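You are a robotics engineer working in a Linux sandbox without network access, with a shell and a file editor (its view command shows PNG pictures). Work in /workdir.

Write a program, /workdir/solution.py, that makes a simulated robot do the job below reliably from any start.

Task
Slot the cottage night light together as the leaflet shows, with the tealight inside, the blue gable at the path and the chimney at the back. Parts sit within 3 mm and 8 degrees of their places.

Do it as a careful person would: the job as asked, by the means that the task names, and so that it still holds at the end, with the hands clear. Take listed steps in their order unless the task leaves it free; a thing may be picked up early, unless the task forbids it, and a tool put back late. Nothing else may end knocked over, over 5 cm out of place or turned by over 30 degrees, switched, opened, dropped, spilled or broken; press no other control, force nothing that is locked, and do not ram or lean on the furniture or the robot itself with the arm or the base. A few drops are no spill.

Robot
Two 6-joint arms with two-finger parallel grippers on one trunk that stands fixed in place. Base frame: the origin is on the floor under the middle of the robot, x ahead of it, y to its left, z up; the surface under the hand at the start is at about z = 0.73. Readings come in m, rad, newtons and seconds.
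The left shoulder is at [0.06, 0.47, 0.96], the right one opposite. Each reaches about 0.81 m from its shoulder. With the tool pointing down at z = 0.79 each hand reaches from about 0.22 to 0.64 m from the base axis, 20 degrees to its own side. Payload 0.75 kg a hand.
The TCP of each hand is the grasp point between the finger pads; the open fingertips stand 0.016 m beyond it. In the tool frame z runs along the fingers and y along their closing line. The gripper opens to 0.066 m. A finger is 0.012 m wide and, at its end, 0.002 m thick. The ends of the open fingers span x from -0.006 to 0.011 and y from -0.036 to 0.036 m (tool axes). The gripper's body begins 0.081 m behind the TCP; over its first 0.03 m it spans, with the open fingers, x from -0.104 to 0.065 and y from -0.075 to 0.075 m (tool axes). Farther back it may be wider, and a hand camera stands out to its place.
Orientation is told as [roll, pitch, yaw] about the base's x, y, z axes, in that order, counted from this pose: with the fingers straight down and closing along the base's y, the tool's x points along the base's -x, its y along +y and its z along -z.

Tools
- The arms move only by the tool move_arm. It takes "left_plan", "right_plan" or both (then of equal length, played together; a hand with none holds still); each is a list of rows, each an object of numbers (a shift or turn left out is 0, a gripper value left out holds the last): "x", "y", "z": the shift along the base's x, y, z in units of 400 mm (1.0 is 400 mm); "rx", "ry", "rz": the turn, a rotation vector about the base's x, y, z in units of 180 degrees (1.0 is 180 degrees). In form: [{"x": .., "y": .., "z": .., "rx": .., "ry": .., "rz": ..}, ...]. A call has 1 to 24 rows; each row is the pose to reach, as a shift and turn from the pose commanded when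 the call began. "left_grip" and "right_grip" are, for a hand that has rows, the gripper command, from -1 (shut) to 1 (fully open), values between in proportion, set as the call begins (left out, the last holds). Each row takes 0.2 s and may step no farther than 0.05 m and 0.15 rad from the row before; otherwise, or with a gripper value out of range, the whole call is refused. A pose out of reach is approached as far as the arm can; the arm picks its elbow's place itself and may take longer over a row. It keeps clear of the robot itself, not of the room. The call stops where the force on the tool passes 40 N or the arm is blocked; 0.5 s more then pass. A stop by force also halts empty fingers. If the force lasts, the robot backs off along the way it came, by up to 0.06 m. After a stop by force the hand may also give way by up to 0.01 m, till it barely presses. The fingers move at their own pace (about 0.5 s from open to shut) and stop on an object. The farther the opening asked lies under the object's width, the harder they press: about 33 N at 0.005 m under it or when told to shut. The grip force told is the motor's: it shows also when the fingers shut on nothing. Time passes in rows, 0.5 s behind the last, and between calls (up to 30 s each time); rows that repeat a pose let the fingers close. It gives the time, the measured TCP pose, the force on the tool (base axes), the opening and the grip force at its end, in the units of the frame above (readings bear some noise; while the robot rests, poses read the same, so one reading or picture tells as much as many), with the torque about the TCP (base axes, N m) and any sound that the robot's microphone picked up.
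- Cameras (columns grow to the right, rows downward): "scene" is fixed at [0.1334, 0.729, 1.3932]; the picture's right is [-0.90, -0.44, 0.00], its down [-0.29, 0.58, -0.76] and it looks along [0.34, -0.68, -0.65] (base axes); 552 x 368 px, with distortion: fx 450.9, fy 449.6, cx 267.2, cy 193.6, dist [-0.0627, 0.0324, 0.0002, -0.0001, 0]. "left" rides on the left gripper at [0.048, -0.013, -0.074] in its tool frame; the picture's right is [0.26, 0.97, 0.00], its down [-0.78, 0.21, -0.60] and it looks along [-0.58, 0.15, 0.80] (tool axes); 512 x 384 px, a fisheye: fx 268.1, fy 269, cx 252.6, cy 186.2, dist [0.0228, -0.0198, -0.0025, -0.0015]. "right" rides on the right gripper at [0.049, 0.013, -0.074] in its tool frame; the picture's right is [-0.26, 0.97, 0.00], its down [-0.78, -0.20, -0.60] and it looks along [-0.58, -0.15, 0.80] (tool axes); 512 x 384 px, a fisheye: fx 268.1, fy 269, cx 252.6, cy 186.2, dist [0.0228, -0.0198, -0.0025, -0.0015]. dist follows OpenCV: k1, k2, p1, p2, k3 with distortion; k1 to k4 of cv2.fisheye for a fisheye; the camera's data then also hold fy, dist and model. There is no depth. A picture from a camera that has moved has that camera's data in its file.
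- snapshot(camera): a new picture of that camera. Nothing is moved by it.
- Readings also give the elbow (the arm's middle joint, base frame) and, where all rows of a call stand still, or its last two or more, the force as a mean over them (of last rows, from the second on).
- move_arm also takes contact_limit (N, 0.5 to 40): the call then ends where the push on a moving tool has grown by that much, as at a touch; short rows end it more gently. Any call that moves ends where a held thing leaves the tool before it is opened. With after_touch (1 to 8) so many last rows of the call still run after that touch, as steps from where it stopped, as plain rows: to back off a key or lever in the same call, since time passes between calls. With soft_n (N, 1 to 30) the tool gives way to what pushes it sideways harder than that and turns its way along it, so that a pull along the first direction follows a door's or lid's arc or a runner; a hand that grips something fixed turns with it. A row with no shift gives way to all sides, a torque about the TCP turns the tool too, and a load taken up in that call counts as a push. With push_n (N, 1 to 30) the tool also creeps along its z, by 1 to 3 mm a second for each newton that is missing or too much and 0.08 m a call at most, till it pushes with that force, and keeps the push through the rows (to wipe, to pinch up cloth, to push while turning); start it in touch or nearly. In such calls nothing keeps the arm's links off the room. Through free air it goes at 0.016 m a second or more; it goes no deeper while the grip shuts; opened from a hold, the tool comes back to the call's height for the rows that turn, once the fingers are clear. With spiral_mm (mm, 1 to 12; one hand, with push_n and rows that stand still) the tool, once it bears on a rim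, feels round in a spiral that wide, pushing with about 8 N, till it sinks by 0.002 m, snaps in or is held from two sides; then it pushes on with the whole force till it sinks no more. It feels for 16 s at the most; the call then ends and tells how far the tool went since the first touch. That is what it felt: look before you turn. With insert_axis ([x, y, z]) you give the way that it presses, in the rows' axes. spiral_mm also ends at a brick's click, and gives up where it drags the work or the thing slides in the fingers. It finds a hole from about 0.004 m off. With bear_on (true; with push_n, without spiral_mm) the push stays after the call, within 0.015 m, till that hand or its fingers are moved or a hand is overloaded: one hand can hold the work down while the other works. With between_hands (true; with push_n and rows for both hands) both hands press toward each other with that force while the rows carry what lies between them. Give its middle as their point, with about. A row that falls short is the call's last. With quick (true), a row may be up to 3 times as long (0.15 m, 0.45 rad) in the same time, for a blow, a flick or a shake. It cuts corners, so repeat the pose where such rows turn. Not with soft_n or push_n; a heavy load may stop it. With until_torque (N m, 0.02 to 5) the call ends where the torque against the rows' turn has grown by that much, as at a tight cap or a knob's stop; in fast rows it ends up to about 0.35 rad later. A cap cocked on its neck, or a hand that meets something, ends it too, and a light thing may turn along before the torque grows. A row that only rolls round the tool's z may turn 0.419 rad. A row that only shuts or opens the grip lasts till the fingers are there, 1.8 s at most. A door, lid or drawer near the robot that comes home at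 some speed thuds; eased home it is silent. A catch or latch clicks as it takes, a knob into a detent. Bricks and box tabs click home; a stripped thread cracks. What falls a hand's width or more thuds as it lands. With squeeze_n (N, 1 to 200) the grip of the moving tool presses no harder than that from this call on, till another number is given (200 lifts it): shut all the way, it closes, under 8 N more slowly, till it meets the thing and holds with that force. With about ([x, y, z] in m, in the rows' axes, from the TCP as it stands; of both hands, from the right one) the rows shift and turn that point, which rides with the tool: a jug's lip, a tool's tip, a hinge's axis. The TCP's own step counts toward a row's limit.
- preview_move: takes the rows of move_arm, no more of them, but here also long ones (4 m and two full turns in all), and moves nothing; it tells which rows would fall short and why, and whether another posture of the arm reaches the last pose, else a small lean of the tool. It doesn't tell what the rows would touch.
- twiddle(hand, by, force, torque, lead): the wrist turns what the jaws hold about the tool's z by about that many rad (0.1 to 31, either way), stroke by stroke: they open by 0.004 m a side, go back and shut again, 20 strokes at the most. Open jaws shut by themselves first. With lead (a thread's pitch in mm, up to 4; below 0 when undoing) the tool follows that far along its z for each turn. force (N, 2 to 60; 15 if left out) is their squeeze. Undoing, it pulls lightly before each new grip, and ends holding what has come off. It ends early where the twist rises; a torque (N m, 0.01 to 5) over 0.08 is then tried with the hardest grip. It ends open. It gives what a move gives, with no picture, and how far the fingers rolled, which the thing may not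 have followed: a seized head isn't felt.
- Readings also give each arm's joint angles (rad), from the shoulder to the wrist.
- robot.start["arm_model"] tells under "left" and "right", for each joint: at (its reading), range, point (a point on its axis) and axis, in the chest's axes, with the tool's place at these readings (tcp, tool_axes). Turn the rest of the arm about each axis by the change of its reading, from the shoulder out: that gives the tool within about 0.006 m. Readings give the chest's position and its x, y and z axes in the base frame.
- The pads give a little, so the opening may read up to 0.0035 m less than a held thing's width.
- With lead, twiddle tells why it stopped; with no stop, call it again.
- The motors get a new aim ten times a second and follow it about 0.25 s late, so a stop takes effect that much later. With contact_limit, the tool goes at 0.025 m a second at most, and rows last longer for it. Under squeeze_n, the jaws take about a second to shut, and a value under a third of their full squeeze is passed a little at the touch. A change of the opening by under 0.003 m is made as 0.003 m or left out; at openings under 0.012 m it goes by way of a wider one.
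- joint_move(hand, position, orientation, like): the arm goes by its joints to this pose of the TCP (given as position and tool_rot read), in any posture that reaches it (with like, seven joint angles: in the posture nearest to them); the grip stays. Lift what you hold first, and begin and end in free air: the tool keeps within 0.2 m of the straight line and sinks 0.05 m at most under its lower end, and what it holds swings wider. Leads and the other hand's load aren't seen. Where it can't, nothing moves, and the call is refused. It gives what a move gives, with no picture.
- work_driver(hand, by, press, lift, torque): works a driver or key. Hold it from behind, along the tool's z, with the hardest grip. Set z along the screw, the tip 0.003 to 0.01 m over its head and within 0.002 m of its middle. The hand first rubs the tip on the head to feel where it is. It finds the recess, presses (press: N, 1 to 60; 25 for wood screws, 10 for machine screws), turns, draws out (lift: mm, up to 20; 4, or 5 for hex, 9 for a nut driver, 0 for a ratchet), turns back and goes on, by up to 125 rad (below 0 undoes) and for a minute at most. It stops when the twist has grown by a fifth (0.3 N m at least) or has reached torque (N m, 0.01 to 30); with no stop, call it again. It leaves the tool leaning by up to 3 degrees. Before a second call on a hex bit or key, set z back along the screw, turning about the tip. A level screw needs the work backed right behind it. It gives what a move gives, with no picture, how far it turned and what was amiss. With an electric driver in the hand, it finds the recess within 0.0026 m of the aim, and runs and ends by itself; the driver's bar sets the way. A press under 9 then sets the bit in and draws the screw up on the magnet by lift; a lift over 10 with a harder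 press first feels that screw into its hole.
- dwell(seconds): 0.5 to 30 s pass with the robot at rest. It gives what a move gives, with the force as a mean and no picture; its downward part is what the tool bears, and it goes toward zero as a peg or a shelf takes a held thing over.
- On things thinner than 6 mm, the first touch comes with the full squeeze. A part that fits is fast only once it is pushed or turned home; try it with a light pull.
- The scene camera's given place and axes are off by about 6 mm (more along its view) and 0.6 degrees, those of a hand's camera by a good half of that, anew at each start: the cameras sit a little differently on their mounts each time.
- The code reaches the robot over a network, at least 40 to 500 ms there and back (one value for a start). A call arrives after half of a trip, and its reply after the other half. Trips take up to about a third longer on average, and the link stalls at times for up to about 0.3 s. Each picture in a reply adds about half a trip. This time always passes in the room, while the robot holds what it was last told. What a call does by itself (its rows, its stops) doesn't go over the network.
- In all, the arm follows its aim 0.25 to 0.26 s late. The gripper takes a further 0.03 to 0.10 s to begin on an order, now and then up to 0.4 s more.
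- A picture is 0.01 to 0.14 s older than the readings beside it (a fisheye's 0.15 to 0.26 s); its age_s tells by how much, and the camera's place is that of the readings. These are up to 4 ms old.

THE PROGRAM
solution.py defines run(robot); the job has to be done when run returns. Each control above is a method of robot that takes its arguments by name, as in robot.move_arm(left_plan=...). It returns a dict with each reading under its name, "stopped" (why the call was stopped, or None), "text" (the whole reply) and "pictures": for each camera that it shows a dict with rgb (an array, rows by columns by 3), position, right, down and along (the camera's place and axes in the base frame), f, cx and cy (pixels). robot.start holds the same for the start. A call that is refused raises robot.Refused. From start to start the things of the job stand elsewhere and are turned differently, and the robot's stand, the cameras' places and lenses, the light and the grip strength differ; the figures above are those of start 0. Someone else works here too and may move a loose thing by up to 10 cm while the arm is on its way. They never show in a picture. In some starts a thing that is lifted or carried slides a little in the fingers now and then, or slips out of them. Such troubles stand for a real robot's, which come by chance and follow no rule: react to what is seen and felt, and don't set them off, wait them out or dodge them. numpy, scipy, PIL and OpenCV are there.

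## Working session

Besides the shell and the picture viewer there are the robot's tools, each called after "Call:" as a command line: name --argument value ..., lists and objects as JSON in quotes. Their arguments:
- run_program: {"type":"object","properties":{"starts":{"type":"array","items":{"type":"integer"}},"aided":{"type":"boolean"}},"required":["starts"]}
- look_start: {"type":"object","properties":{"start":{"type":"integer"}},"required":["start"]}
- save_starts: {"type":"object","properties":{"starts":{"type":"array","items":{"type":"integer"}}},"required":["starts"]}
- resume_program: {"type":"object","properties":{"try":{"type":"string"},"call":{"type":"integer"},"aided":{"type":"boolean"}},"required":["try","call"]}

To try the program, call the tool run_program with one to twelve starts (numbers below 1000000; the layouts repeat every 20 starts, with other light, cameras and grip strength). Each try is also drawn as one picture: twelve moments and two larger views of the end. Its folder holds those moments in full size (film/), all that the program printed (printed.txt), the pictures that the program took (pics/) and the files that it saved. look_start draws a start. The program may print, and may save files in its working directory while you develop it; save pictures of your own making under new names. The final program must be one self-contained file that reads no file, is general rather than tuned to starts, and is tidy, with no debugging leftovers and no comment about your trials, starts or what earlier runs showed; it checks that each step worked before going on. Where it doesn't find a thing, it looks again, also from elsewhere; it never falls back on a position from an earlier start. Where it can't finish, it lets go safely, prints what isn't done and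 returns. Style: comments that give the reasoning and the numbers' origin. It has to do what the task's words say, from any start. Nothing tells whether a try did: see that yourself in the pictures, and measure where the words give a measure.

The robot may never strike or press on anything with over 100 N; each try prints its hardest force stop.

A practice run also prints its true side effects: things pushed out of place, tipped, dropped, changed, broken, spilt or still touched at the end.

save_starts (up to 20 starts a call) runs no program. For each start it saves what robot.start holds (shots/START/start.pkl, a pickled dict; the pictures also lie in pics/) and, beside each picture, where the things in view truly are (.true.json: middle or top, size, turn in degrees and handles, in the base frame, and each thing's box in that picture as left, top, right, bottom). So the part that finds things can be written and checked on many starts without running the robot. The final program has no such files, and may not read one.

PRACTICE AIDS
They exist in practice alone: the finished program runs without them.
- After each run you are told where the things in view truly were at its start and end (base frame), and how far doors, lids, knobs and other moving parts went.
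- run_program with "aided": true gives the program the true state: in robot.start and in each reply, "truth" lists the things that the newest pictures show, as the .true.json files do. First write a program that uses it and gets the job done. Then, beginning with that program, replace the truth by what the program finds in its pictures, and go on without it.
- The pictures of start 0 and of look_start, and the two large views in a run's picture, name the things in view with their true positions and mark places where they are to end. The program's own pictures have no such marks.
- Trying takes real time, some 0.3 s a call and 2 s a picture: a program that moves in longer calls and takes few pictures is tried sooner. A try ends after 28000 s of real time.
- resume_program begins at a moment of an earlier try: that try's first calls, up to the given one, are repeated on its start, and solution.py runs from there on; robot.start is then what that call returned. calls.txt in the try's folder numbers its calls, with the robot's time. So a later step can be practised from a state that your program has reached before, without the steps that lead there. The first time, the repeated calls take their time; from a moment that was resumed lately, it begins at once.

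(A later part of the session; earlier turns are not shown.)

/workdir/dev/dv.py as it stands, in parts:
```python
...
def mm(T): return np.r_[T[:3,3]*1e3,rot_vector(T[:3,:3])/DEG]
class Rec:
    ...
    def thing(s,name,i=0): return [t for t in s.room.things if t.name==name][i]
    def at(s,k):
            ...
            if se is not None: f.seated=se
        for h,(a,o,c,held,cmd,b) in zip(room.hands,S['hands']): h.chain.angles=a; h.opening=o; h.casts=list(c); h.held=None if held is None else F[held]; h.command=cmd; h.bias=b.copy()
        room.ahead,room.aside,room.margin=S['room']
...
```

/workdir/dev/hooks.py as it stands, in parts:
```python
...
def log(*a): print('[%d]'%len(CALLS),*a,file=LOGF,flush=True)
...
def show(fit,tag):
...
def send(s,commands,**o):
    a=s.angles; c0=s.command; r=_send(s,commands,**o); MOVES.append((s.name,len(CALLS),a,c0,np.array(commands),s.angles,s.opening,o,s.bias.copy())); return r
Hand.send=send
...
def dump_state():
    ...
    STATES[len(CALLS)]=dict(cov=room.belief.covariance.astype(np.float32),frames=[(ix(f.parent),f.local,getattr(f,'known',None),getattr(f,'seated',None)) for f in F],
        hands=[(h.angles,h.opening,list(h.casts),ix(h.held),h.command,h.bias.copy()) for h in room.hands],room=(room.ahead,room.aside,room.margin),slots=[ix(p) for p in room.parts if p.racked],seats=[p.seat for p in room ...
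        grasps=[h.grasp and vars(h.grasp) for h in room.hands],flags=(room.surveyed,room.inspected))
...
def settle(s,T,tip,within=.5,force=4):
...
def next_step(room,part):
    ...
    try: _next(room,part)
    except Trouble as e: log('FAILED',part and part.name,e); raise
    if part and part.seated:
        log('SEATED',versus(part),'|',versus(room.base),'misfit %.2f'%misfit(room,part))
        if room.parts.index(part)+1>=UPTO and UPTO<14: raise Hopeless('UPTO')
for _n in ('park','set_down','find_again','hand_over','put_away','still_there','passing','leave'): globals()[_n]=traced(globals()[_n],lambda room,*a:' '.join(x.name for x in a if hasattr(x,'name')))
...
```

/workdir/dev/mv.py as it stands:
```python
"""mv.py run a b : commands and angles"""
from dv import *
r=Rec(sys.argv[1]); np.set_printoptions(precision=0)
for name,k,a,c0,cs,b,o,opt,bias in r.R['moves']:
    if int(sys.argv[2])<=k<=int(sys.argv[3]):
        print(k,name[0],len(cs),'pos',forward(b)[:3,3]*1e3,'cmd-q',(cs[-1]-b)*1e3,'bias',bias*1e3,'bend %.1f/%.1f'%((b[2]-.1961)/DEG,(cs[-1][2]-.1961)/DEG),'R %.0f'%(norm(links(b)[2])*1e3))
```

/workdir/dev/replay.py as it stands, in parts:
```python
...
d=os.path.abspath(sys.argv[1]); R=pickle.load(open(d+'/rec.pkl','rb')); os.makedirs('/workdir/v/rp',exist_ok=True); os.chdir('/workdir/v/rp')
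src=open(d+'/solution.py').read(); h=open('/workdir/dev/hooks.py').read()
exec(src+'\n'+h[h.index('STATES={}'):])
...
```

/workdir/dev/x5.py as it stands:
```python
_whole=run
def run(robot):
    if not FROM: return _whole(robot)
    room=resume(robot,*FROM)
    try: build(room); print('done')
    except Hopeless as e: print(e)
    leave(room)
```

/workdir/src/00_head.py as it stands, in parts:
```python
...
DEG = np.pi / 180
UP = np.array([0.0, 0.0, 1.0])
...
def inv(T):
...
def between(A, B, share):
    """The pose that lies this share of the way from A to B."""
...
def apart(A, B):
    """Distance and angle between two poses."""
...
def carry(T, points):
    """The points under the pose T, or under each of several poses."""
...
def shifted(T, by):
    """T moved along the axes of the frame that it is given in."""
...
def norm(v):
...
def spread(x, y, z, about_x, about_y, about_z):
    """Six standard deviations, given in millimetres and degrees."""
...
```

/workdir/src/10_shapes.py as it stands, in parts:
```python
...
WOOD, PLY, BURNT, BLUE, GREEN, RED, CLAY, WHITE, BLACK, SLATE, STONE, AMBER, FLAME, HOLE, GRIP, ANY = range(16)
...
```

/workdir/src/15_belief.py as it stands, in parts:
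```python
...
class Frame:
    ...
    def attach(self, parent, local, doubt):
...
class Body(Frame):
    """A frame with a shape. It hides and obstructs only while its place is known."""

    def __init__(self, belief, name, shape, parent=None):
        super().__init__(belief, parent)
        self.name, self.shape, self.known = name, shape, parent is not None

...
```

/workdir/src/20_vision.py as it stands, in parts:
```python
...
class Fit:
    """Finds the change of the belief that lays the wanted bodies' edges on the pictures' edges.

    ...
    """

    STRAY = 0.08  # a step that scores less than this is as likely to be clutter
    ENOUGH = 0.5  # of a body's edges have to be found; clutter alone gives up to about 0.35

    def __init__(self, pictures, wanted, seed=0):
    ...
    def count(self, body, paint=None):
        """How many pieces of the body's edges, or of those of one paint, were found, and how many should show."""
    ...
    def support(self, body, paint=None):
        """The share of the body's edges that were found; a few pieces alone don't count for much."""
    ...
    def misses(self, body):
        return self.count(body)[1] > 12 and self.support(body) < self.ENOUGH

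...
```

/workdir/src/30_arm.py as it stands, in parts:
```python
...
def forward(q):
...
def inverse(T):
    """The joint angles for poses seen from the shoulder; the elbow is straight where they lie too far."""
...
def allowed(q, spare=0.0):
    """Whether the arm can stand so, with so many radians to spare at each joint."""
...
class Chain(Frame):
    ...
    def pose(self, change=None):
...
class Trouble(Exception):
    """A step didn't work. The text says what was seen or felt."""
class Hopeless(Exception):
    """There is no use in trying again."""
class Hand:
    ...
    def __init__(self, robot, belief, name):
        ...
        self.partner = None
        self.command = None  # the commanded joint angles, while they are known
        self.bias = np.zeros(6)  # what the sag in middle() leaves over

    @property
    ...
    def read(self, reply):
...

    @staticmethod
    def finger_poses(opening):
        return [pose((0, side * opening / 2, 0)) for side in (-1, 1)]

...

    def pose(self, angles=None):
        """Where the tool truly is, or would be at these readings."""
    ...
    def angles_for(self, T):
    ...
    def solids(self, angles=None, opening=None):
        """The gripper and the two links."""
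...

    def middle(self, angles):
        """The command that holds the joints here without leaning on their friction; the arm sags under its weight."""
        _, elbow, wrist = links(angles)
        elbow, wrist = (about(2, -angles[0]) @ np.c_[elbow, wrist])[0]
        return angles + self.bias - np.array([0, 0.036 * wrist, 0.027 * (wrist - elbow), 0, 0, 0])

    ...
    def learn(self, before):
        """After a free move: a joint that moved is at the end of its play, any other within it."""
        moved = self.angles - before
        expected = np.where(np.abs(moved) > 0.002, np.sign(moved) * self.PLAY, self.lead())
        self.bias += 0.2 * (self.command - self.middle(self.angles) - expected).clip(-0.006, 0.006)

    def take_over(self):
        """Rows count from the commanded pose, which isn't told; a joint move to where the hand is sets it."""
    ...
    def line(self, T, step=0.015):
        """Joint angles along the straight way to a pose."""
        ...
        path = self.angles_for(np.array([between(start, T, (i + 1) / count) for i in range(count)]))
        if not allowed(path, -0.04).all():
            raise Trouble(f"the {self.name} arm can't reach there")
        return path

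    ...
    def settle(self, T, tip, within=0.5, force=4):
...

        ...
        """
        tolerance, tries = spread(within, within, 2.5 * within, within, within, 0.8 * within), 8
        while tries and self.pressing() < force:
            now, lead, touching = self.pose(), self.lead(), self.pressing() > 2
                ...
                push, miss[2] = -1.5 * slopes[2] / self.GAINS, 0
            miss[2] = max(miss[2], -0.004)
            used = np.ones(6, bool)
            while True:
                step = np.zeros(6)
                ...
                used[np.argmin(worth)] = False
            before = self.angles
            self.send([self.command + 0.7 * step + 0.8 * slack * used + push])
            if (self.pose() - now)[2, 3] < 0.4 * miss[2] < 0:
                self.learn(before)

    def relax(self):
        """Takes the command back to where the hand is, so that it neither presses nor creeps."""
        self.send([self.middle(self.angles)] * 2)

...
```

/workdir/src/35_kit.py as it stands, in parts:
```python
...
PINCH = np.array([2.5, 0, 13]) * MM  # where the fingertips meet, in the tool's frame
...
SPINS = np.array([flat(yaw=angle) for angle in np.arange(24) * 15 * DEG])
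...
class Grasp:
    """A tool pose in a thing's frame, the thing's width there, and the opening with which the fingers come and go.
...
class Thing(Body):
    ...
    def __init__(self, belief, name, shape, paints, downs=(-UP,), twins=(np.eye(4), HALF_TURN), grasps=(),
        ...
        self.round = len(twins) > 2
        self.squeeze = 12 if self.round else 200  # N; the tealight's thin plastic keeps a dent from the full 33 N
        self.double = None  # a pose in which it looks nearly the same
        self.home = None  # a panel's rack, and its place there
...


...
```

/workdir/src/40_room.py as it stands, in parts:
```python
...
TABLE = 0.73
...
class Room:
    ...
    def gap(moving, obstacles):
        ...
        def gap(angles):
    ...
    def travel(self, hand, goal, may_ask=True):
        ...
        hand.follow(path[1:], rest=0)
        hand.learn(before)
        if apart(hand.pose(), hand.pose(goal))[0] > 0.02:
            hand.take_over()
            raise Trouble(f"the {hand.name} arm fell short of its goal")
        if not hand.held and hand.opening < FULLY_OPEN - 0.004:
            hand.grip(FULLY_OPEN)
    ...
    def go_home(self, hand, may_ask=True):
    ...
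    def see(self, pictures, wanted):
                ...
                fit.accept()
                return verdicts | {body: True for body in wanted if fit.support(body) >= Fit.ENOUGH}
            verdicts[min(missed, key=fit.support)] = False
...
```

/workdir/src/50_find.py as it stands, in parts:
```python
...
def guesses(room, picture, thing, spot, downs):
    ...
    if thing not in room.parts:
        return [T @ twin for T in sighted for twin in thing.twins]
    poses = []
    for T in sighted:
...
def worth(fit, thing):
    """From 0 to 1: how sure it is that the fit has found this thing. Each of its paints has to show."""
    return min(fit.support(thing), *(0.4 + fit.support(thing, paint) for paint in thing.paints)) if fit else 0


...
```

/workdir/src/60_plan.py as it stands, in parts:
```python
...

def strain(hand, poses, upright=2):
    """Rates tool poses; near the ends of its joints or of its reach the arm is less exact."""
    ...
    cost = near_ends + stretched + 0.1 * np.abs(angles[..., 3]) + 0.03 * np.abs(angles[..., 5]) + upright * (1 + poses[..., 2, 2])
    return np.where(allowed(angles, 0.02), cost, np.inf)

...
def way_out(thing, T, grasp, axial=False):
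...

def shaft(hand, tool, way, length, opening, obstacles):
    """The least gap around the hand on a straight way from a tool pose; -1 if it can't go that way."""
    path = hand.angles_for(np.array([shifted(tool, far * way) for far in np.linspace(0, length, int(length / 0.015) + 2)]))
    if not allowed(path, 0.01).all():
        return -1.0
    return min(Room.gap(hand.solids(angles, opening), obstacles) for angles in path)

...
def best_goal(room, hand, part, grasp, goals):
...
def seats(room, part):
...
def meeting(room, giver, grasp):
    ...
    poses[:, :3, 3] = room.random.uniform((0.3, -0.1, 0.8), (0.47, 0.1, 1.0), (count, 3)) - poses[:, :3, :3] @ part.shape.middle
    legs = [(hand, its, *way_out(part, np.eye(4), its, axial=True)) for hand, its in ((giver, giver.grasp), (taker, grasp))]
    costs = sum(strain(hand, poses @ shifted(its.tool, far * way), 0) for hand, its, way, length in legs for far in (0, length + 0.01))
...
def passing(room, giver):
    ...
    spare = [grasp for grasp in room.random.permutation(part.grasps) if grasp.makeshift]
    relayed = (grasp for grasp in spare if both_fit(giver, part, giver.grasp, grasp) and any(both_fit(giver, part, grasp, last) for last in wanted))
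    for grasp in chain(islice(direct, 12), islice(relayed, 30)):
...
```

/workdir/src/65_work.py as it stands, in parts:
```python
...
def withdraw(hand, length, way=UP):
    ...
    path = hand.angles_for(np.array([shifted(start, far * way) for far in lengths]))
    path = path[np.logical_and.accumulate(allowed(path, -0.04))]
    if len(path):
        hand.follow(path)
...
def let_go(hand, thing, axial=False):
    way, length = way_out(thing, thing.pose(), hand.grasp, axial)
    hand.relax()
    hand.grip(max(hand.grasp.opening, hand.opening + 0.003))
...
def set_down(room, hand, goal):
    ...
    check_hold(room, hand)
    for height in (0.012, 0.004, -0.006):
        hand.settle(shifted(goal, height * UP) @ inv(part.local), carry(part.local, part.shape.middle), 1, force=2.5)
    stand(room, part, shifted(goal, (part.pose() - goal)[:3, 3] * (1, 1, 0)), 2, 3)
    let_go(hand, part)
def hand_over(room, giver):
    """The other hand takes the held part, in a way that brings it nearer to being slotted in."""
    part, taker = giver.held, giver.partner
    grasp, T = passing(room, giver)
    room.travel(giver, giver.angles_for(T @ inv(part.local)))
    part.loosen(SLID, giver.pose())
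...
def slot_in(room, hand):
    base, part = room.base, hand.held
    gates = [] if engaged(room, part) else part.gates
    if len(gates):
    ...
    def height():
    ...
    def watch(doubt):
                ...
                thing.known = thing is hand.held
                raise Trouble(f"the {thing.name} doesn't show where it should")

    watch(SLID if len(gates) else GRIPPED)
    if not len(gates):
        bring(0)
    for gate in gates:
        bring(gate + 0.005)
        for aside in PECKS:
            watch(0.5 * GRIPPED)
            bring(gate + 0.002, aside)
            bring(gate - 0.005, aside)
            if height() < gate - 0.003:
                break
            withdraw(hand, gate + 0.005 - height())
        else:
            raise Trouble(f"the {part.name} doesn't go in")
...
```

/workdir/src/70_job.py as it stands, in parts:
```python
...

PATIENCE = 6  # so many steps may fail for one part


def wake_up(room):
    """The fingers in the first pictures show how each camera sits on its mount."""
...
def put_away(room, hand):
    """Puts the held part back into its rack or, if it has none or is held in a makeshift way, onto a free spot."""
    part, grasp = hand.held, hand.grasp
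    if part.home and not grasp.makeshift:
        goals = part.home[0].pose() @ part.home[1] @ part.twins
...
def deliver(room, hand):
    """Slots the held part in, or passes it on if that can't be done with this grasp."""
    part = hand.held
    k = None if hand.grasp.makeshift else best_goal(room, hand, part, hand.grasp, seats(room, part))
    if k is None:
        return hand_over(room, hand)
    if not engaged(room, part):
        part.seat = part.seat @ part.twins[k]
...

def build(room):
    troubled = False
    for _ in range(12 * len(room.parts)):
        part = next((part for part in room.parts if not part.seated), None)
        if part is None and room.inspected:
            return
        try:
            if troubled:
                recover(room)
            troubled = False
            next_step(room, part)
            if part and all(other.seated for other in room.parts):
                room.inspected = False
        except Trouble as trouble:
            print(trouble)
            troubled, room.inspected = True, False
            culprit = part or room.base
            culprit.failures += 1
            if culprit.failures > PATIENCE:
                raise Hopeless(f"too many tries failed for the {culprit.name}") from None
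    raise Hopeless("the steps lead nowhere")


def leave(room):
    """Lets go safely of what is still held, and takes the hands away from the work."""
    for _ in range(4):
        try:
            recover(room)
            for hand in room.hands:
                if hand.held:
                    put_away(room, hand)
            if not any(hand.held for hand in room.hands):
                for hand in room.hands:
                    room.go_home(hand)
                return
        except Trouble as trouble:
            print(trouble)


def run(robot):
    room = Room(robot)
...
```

```bash
cd /workdir; cp -r src /tmp/src_023; python - <<'E'
import re
def sub(f,a,b,n=1):
    s=open(f).read(); assert s.count(a)>=1,(f,a); assert n==0 or s.count(a)==n,(f,a,s.count(a)); open(f,'w').write(s.replace(a,b))
f='src/30_arm.py'
sub(f,'''        self.command = None  # the commanded joint angles, while they are known
        self.bias = np.zeros(6)  # what the sag in middle() leaves over
''','''        self.command = None  # the commanded joint angles, as reckoned from the rows that were sent
''')
sub(f,'''    def middle(self, angles):
''','''    @staticmethod
    def middle(angles):
''')
sub(f,'return angles + self.bias - np.array','return angles - np.array')
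sub(f,'''        """After a free move: a joint that moved is at the end of its play, any other within it."""
        moved = self.angles - before
        expected = np.where(np.abs(moved) > 0.002, np.sign(moved) * self.PLAY, self.lead())
        self.bias += 0.2 * (self.command - self.middle(self.angles) - expected).clip(-0.006, 0.006)
''','''        """After a free move a joint that moved is at the end of its play, and any other within it. Tells how
        far the reckoned command is from that, and takes off a little of it, as each call scatters by 1 to 2 mm."""
        moved = self.angles - before
        lead = np.where(np.abs(moved) > 0.002, np.sign(moved) * self.PLAY, self.lead())
        reckoned, felt = forward(self.command), forward(self.middle(self.angles) + lead)
        distance, _ = apart(reckoned, felt)
        self.command = inverse(between(reckoned, felt, 0.001 / max(distance, 0.004)))
        return distance
''')
sub(f,'''        tolerance, tries = spread(within, within, 2.5 * within, within, within, 0.8 * within), 8
''','''        self.line(T)
        tolerance, tries = spread(within, within, 2.5 * within, within, within, 0.8 * within), 8
''')
sub(f,'''            miss[2] = max(miss[2], -0.004)
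''','''            miss[2] = max(miss[2], -0.004)
            miss /= max(1, norm(miss[:3]) / 0.01, norm(miss[3:]) / 0.06)  # the slopes hold for short steps only
''')
sub(f,'''            before = self.angles
            self.send([self.command + 0.7 * step + 0.8 * slack * used + push])
''','''            before, command = self.angles, self.command + 0.7 * step + 0.8 * slack * used + push
            if not allowed(command, -0.06) or apart(forward(command), forward(self.middle(before)))[0] > 0.03:
                raise Trouble(f"the {self.name} hand doesn't follow its command")
            self.send([command])
''')
sub(f,'''    def relax(self):
''','''    def hold(self, thing):
        """The grasp as it is now; the thing may have slid or turned between the fingers."""
        return Grasp(inv(thing.pose()) @ self.pose(), self.grasp.width, self.grasp.opening, self.grasp.makeshift)

    def relax(self):
''')
sub('src/35_kit.py','''self.squeeze = 12 if self.round else 200  # N; the tealight's thin plastic keeps a dent from the full 33 N''','''self.squeeze = 20 if self.round else 200  # N; the tealight's thin plastic may keep a dent from the full squeeze''')
f='src/40_room.py'
sub(f,'''            if not allowed(path, -0.04).all():
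                return False
            for angles''','''            within = allowed(path, -0.04)
            if not within[np.argmax(within):].all():  # an arm that stands beyond its limits may come back
                return False
            for angles''')
sub(f,'''        hand.learn(before)
        if apart(hand.pose(), hand.pose(goal))[0] > 0.02:
            hand.take_over()
            raise Trouble(f"the {hand.name} arm fell short of its goal")
''','''        if hand.learn(before) > 0.01:
            hand.take_over()
        if apart(hand.pose(), hand.pose(goal))[0] > 0.02:
            raise Trouble(f"the {hand.name} arm fell short of its goal")
''')
f='src/50_find.py'
sub(f,'''        return [T @ twin for T in sighted for twin in thing.twins]
''','''        return [T @ quarter for T in sighted for quarter in SPINS[::6]]  # a rack is nearly square
''')
sub(f,'''    """From 0 to 1: how sure it is that the fit has found this thing. Each of its paints has to show."""
    return min(fit.support(thing), *(0.4 + fit.support(thing, paint) for paint in thing.paints)) if fit else 0
''','''    """From 0 to 1: how sure it is that the fit has found this thing. Each of its paints has to show, and a rack's panels."""
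    if not fit:
        return 0
    found, total = sum((np.array(fit.count(body)) for body in fit.wanted if body is not thing), np.full(2, 4.0))
    return min(fit.support(thing), 0.2 + found / total, *(0.4 + fit.support(thing, paint) for paint in thing.paints))
''')
f='src/65_work.py'
sub(f,'''allowed(path, -0.04))]
    if len(path):''','''allowed(path, -0.06))]
    if len(path):''')
sub(f,'''    way, length = way_out(thing, thing.pose(), hand.grasp, axial)
''','''    way, length = way_out(thing, thing.pose(), hand.hold(thing), axial)
''')
sub(f,'''    for height in (0.012, 0.004, -0.006):
        hand.settle(shifted(goal, height * UP) @ inv(part.local), carry(part.local, part.shape.middle), 1, force=2.5)
''','''    for height, force in ((0.012, 4), (0.004, 4), (-0.006, 2.5), (-0.006, 5)):
        hand.settle(shifted(goal, height * UP) @ inv(part.local), carry(part.local, part.shape.middle), 1, force)
        if (part.pose() - goal)[2, 3] < 0.002 and height < 0:
            break
    if (part.pose() - goal)[2, 3] > 0.004:
        raise Trouble(f"the {part.name} met something on its way down")
''')
sub(f,'''        bring(gate + 0.005)
        for aside in PECKS:
            watch(0.5 * GRIPPED)
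''','''        for aside in PECKS:
            bring(gate + 0.005)
            watch(0.5 * GRIPPED)
''')
sub(f,'''            withdraw(hand, gate + 0.005 - height())
''','''            withdraw(hand, gate + 0.012 - height())
''')
sub(f,'''                raise Trouble(f"the {thing.name} doesn't show where it should")

''','''                raise Trouble(f"the {thing.name} doesn't show where it should")
        distance, angle = apart(inv(planned), inv(part.local))
        if distance > 0.012 or angle > 12 * DEG:  # the hand would no longer go where there is known to be room
            raise Trouble(f"the {part.name} has slid in the fingers")

''')
sub(f,'''    base, part = room.base, hand.held
    gates =''','''    base, part, planned = room.base, hand.held, hand.held.local
    gates =''')
f='src/60_plan.py'
sub(f,'''legs = [(hand, its, *way_out(part, np.eye(4), its, axial=True)) for hand, its in ((giver, giver.grasp), (taker, grasp))]''',
'''legs = [(hand, its, *way_out(part, np.eye(4), its, axial=True)) for hand, its in ((giver, giver.hold(part)), (taker, grasp))]''')
sub(f,'''    part, taker = giver.held, giver.partner
    direct = (grasp for grasp in slotting_grasps(room, taker, part) if both_fit(giver, part, giver.grasp, grasp))
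''','''    part, taker, hold = giver.held, giver.partner, giver.hold(giver.held)
    direct = (grasp for grasp in slotting_grasps(room, taker, part) if both_fit(giver, part, hold, grasp))
''')
sub(f,'''both_fit(giver, part, giver.grasp, grasp) and any''','''both_fit(giver, part, hold, grasp) and any''')
f='src/70_job.py'
sub(f,'''    part, grasp = hand.held, hand.grasp
    if part.home''','''    part, grasp = hand.held, hand.hold(hand.held)
    if part.home''')
sub(f,'''    """Slots the held part in, or passes it on if that can't be done with this grasp."""
    part = hand.held
    k = None if hand.grasp.makeshift else best_goal(room, hand, part, hand.grasp, seats(room, part))
    if k is None:
        return hand_over(room, hand)
''','''    """Slots the held part in. If it is held badly for that, it is passed on or, if it has slid, put away to be taken anew."""
    part, goals = hand.held, seats(room, hand.held)
    if hand.grasp.makeshift:
        return hand_over(room, hand)
    k = best_goal(room, hand, part, hand.hold(part), goals)
    if k is None:
        return (hand_over if best_goal(room, hand, part, hand.grasp, goals) is None else put_away)(room, hand)
''')
sub('dev/hooks.py',',s.bias.copy())); return r',',None)); return r')
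sub('dev/hooks.py',',h.command,h.bias.copy())',',h.command,None)')
sub('dev/hooks.py','; h.bias=b.copy()','')
sub('dev/dv.py','; h.bias=b.copy()','')
sub('dev/mv.py',",'bias',bias*1e3",'')
E
grep -n "bias" src/* | head; sed -n '/^def best_goal/,/^def seats/p' src/60_plan.py
```

```text
def best_goal(room, hand, part, grasp, goals):
    """Which of the goals the hand can best take the part to with this grasp, or None.

    A gap may be a millimetre narrower here than it had to be when the grasp was chosen.
    """
    costs = strain(hand, np.array(goals).reshape(-1, 4, 4) @ grasp.tool)
    costs[np.argsort(costs)[24:]] = np.inf
    for g in np.nonzero(np.isfinite(costs))[0]:
        costs[g] += crowding(room_to_put(room, hand, part, grasp, goals[g]) + 0.001)
    return np.argmin(costs) if np.isfinite(costs).any() else None


def seats(room, part):
```

```bash
cd /workdir; python - <<'E'
def sub(f,a,b,n=1):
    s=open(f).read(); assert s.count(a)>=1,(f,a); assert n==0 or s.count(a)==n,(f,a,s.count(a)); open(f,'w').write(s.replace(a,b))
f='src/30_arm.py'
sub(f,'''        self.line(T)
        tolerance''','''        if not allowed(self.angles_for(T), -0.04):
            raise Trouble(f"the {self.name} arm can't reach there")
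        tolerance''')
f='src/60_plan.py'
sub(f,'def strain(hand, poses, upright=2):','def strain(hand, poses, upright=2, spare=0.02):')
sub(f,'np.where(allowed(angles, 0.02), cost, np.inf)','np.where(allowed(angles, spare), cost, np.inf)')
sub(f,'''def shaft(hand, tool, way, length, opening, obstacles):''','''def shaft(hand, tool, way, length, opening, obstacles):''')
sub(f,'''    if not allowed(path, 0.01).all():
        return -1.0
    return min(Room.gap(hand.solids(angles, opening), obstacles) for angles in path)''','''    if not allowed(path, -0.02 if hand.held else 0.01).all():
        return -1.0
    return min(Room.gap(hand.solids(angles, opening), obstacles) for angles in path)''')
sub(f,'''    A gap may be a millimetre narrower here than it had to be when the grasp was chosen.
    """
    costs = strain(hand, np.array(goals).reshape(-1, 4, 4) @ grasp.tool)''','''    Gaps and joints may be a little tighter here than they had to be when the grasp was chosen.
    """
    costs = strain(hand, np.array(goals).reshape(-1, 4, 4) @ grasp.tool, spare=-0.02)''')
f='src/70_job.py'
s=open(f).read()
i=s.index('def build(room):')
s=s[:i]+'''def build(room):
    troubled = False
    for _ in range(12 * len(room.parts)):
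        part = next((part for part in room.parts if not part.seated), None)
        if part is None and room.inspected:
            return
        try:
            if troubled:
                recover(room)
            troubled = False
            next_step(room, part)
            if part and all(other.seated for other in room.parts):
                room.inspected = False
        except FAULTS as trouble:
            print(trouble)
            troubled, room.inspected = True, False
            culprit = part or room.base
            culprit.failures += 1
            if culprit.failures > PATIENCE:
                raise Hopeless(f"too many tries failed for the {culprit.name}") from None
    raise Hopeless("the steps lead nowhere")


def lower(room, hand):
    """The last resort: takes the held part straight down until it touches something, and lets go of it there."""
    part = hand.held
    hand.settle(shifted(hand.pose(), (TABLE - carry(part.pose(), part.shape.corners)[:, 2].min()) * UP), PINCH, 2)
    part.attach(room.table, inv(room.table.pose()) @ part.pose(), np.zeros(6))
    let_go(hand, part)


def leave(room):
    """Lets go safely of what is still held, and takes the hands away from the work."""
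    for release in (put_away, put_away, put_away, lower, lower):
        try:
            recover(room)
            for hand in room.hands:
                if hand.held:
                    release(room, hand)
            if not any(hand.held for hand in room.hands):
                for hand in room.hands:
                    room.go_home(hand)
                return
        except FAULTS as trouble:
            print(trouble)


def run(robot):
    room = Room(robot)
    try:
        wake_up(room)
        build(room)
        print("The night light is put together.")
    except (Hopeless, *FAULTS) as reason:
        print(f"Not done, as {reason}. Not in place:", ", ".join(part.name for part in room.parts if not part.seated))
    leave(room)
'''
s=s.replace('''PATIENCE = 6  # so many steps may fail for one part
''','''PATIENCE = 6  # so many steps may fail for one part
# A sum that fails on an odd picture counts as a failed step too, so that no part is left hanging in the air.
FAULTS = (Trouble, ArithmeticError, LookupError, RuntimeError, ValueError, cv2.error)
''')
open(f,'w').write(s)
sub('dev/hooks.py','''    except Trouble as e: log('FAILED',part and part.name,e); raise
''','''    except Trouble as e: log('FAILED',part and part.name,e); raise
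    except Hopeless: raise
    except Exception: log('FAILED CRASH',traceback.format_exc()); raise
''')
E
python - <<'E'
import cv2,numpy as np
a=cv2.imread('/workdir/runs/023_start31/f111.jpg'); print(a.shape); cv2.imwrite('/workdir/v/a.png',a)
E
sed -n '/^def snowman_shape/,/^def /p' src/12_parts.py; sed -n '1,40p' src/10_shapes.py
```

```text
(576, 1536, 3)
def snowman_shape():
    """Its frame lies under its body; the peg hangs below."""
    return Shape().lathe([(0, -10, WHITE), (5.1, -10, WHITE), (6.3, -8.5, WHITE), (6.3, 0, WHITE), (9, 0, WHITE),
                          (11.2, 3.4, WHITE), (11.2, 12.5, WHITE), (7, 18.2, RED), (7, 20.8, WHITE), (6.5, 21.5, WHITE),
                          (6.5, 32, BLACK), (8, 32, BLACK), (8, 33.4, BLACK), (5, 33.4, BLACK), (5, 41, BLACK),
                          (0, 41, BLACK)], sides=24).done()


def finger_shape(side):

# ---------------------------------------------------------------------------------------------
# Shapes: solids that know their edges and what they hide
# ---------------------------------------------------------------------------------------------

# Surfaces, as the mean and the spread of ln(red/green) and ln(blue/green) once the table is made
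# neutral. HOLE and GRIP are only known to be dark, ANY stands for what lies behind an outline.
WOOD, PLY, BURNT, BLUE, GREEN, RED, CLAY, WHITE, BLACK, SLATE, STONE, AMBER, FLAME, HOLE, GRIP, ANY = range(16)
TINTS = np.array([
    (0.12, -0.36, 0.07, 0.13), (0.08, -0.30, 0.08, 0.13), (0.22, -0.12, 0.14, 0.14),
    (-0.38, 0.36, 0.16, 0.14), (-0.50, -0.36, 0.22, 0.20), (1.00, 0.02, 0.30, 0.14),
    (0.42, -0.36, 0.14, 0.18), (0.00, 0.03, 0.06, 0.08), (0.00, 0.05, 0.15, 0.15),
    (-0.09, 0.15, 0.06, 0.08), (0.27, -0.25, 0.10, 0.12), (0.25, -0.85, 0.14, 0.35),
    (0.14, -0.58, 0.10, 0.20), (0.0, 0.0, 9.0, 9.0), (0.00, 0.04, 0.10, 0.12), (0.0, 0.0, 9.0, 9.0)])
# Rank of brightness; surfaces two ranks apart always show which of them is the darker.
SHADES = np.array([4, 3, 1, 2, 2, 2, 2, 5, 0, 2, 2, 3, 4, 0, 0, np.nan])
BEARINGS = unit([way for way in product((-1, 0, 1), repeat=3) if any(way)])


class Shape:
    """Edges, cut into short pieces, and the volumes that can hide them. Built in millimetres."""

    PIECE = 2.0  # about three pixels at the working distance of 0.18 m

    def __init__(self):
        self.edges = []
        self.volumes = []
        self.corners = np.zeros((0, 3))
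        self.bounds = []  # for each volume some directions, and how far it reaches along each
        self.probes = np.zeros((0, 3))  # points on the volumes' hulls, at most 7 mm apart along any edge

    def edge(self, a, b, faces, smooth=False):
        """faces: twice (outward normal, way into the face, its width, its surface)."""
        self.edges.append(np.r_[a, b, smooth, np.hstack(faces[0]), np.hstack(faces[1])])

    def volume(self, points, inside):
        points = np.array(points, float)
        self.volumes.append((points.min(0), points.max(0), inside))
        self.corners = np.vstack([self.corners, points * MM])
        hull = ConvexHull(points)
```

View /workdir/v/a.png

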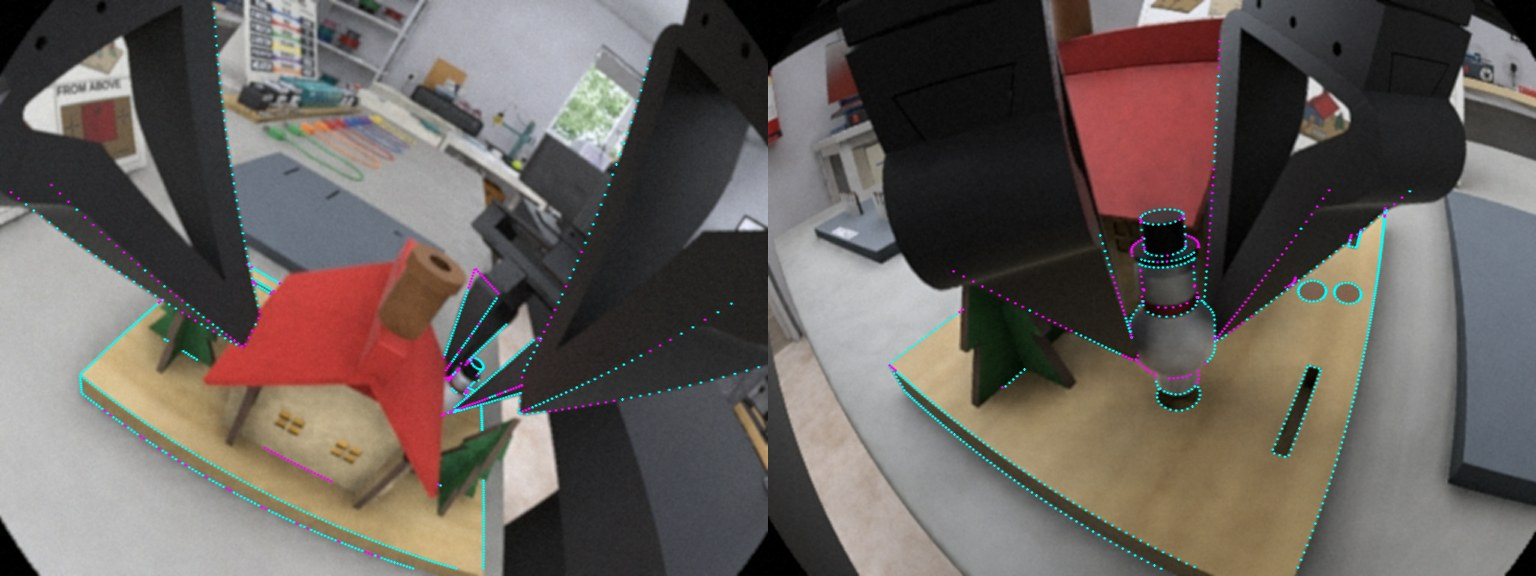

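```bash
cd /workdir; cat > dev/s6.py <<'E'
import re,glob,sys,collections,numpy as np
S=collections.defaultdict(list)
for f in sum((glob.glob('/workdir/runs/%s*/log.txt'%r) for r in sys.argv[1:]),[]):
    L=open(f).read().split('\n')
    for a,b in zip(L,L[1:]):
        if ' fit' in a and ' ok ' in a:
            for i,(n,s,c) in enumerate(re.findall(r'([a-z][a-z ]{3,5}) (\d\.\d\d)\((\d+)\)',a.split(' ok ')[1])):
                if int(c)>12: S[n.strip(),'held' if 'look off' in b and i==0 else 'free'].append(float(s))
for k in sorted(S): v=np.array(S[k]); print(k,len(v),np.percentile(v,[1,5,50]).round(2))
E
python dev/s6.py 023 | paste - - | cut -c1-150
```

```text
('base', 'free') 752 [0.67 0.76 0.89]	('base', 'held') 1 [0.82 0.82 0.82]
('blue g', 'free') 136 [0.5  0.56 0.75]	('blue g', 'held') 38 [0.78 0.8  0.85]
('chimne', 'free') 68 [0.58 0.61 0.78]	('chimne', 'held') 39 [0.73 0.75 0.79]
('fence', 'free') 73 [0.   0.74 0.89]	('fence', 'held') 70 [0.78 0.81 0.88]
('left r', 'free') 11 [0.81 0.82 0.93]	('pointe', 'free') 95 [0.36 0.54 0.75]
('pointe', 'held') 93 [0.65 0.68 0.79]	('right', 'free') 10 [0.7  0.7  0.86]
('roof', 'free') 107 [0.73 0.74 0.89]	('roof', 'held') 40 [0.72 0.76 0.79]
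('side w', 'free') 179 [0.49 0.53 0.77]	('side w', 'held') 96 [0.63 0.7  0.83]
('snowma', 'free') 53 [0.59 0.61 0.73]	('snowma', 'held') 39 [0.52 0.54 0.67]
('tabbed', 'free') 187 [0.43 0.58 0.75]	('tabbed', 'held') 66 [0.55 0.6  0.69]
('tealig', 'free') 40 [0.7  0.84 0.91]	('tealig', 'held') 57 [0.51 0.56 0.89]
('window', 'free') 179 [0.54 0.6  0.87]	('window', 'held') 37 [0.81 0.83 0.87]
```

```bash
cd /workdir; python - <<'E'
def sub(f,a,b,n=1):
    s=open(f).read(); assert s.count(a)>=1,(f,a); assert n==0 or s.count(a)==n,(f,a,s.count(a)); open(f,'w').write(s.replace(a,b))
sub('src/20_vision.py','''    ENOUGH = 0.5  # of a body's edges have to be found; clutter alone gives up to about 0.35
''','')
sub('src/20_vision.py','self.support(body) < self.ENOUGH','self.support(body) < body.enough')
sub('src/40_room.py','>= Fit.ENOUGH','>= body.enough')
sub('src/15_belief.py','''only while its place is known."""

''','''only while its place is known."""

    enough = 0.5  # of its edges have to be found in a picture; clutter alone gives up to about 0.35

''')
sub('src/35_kit.py','''        self.double = None''','''        if self.round and WHITE in paints:
            self.enough = 0.4  # in the shade of fingers or walls its soft white edges fade
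        self.double = None''')
E
grep -n "ENOUGH" src/* dev/hooks.py; cat dev/x5.py | tail -5; echo "FROM=None; UPTO=14" > dev/cfg.py; python build.py dev dev/cfg.py dev/x5.py
```

```text
    if not FROM: return _whole(robot)
    room=resume(robot,*FROM)
    try: build(room); print('done')
    except Hopeless as e: print(e)
    leave(room)
```

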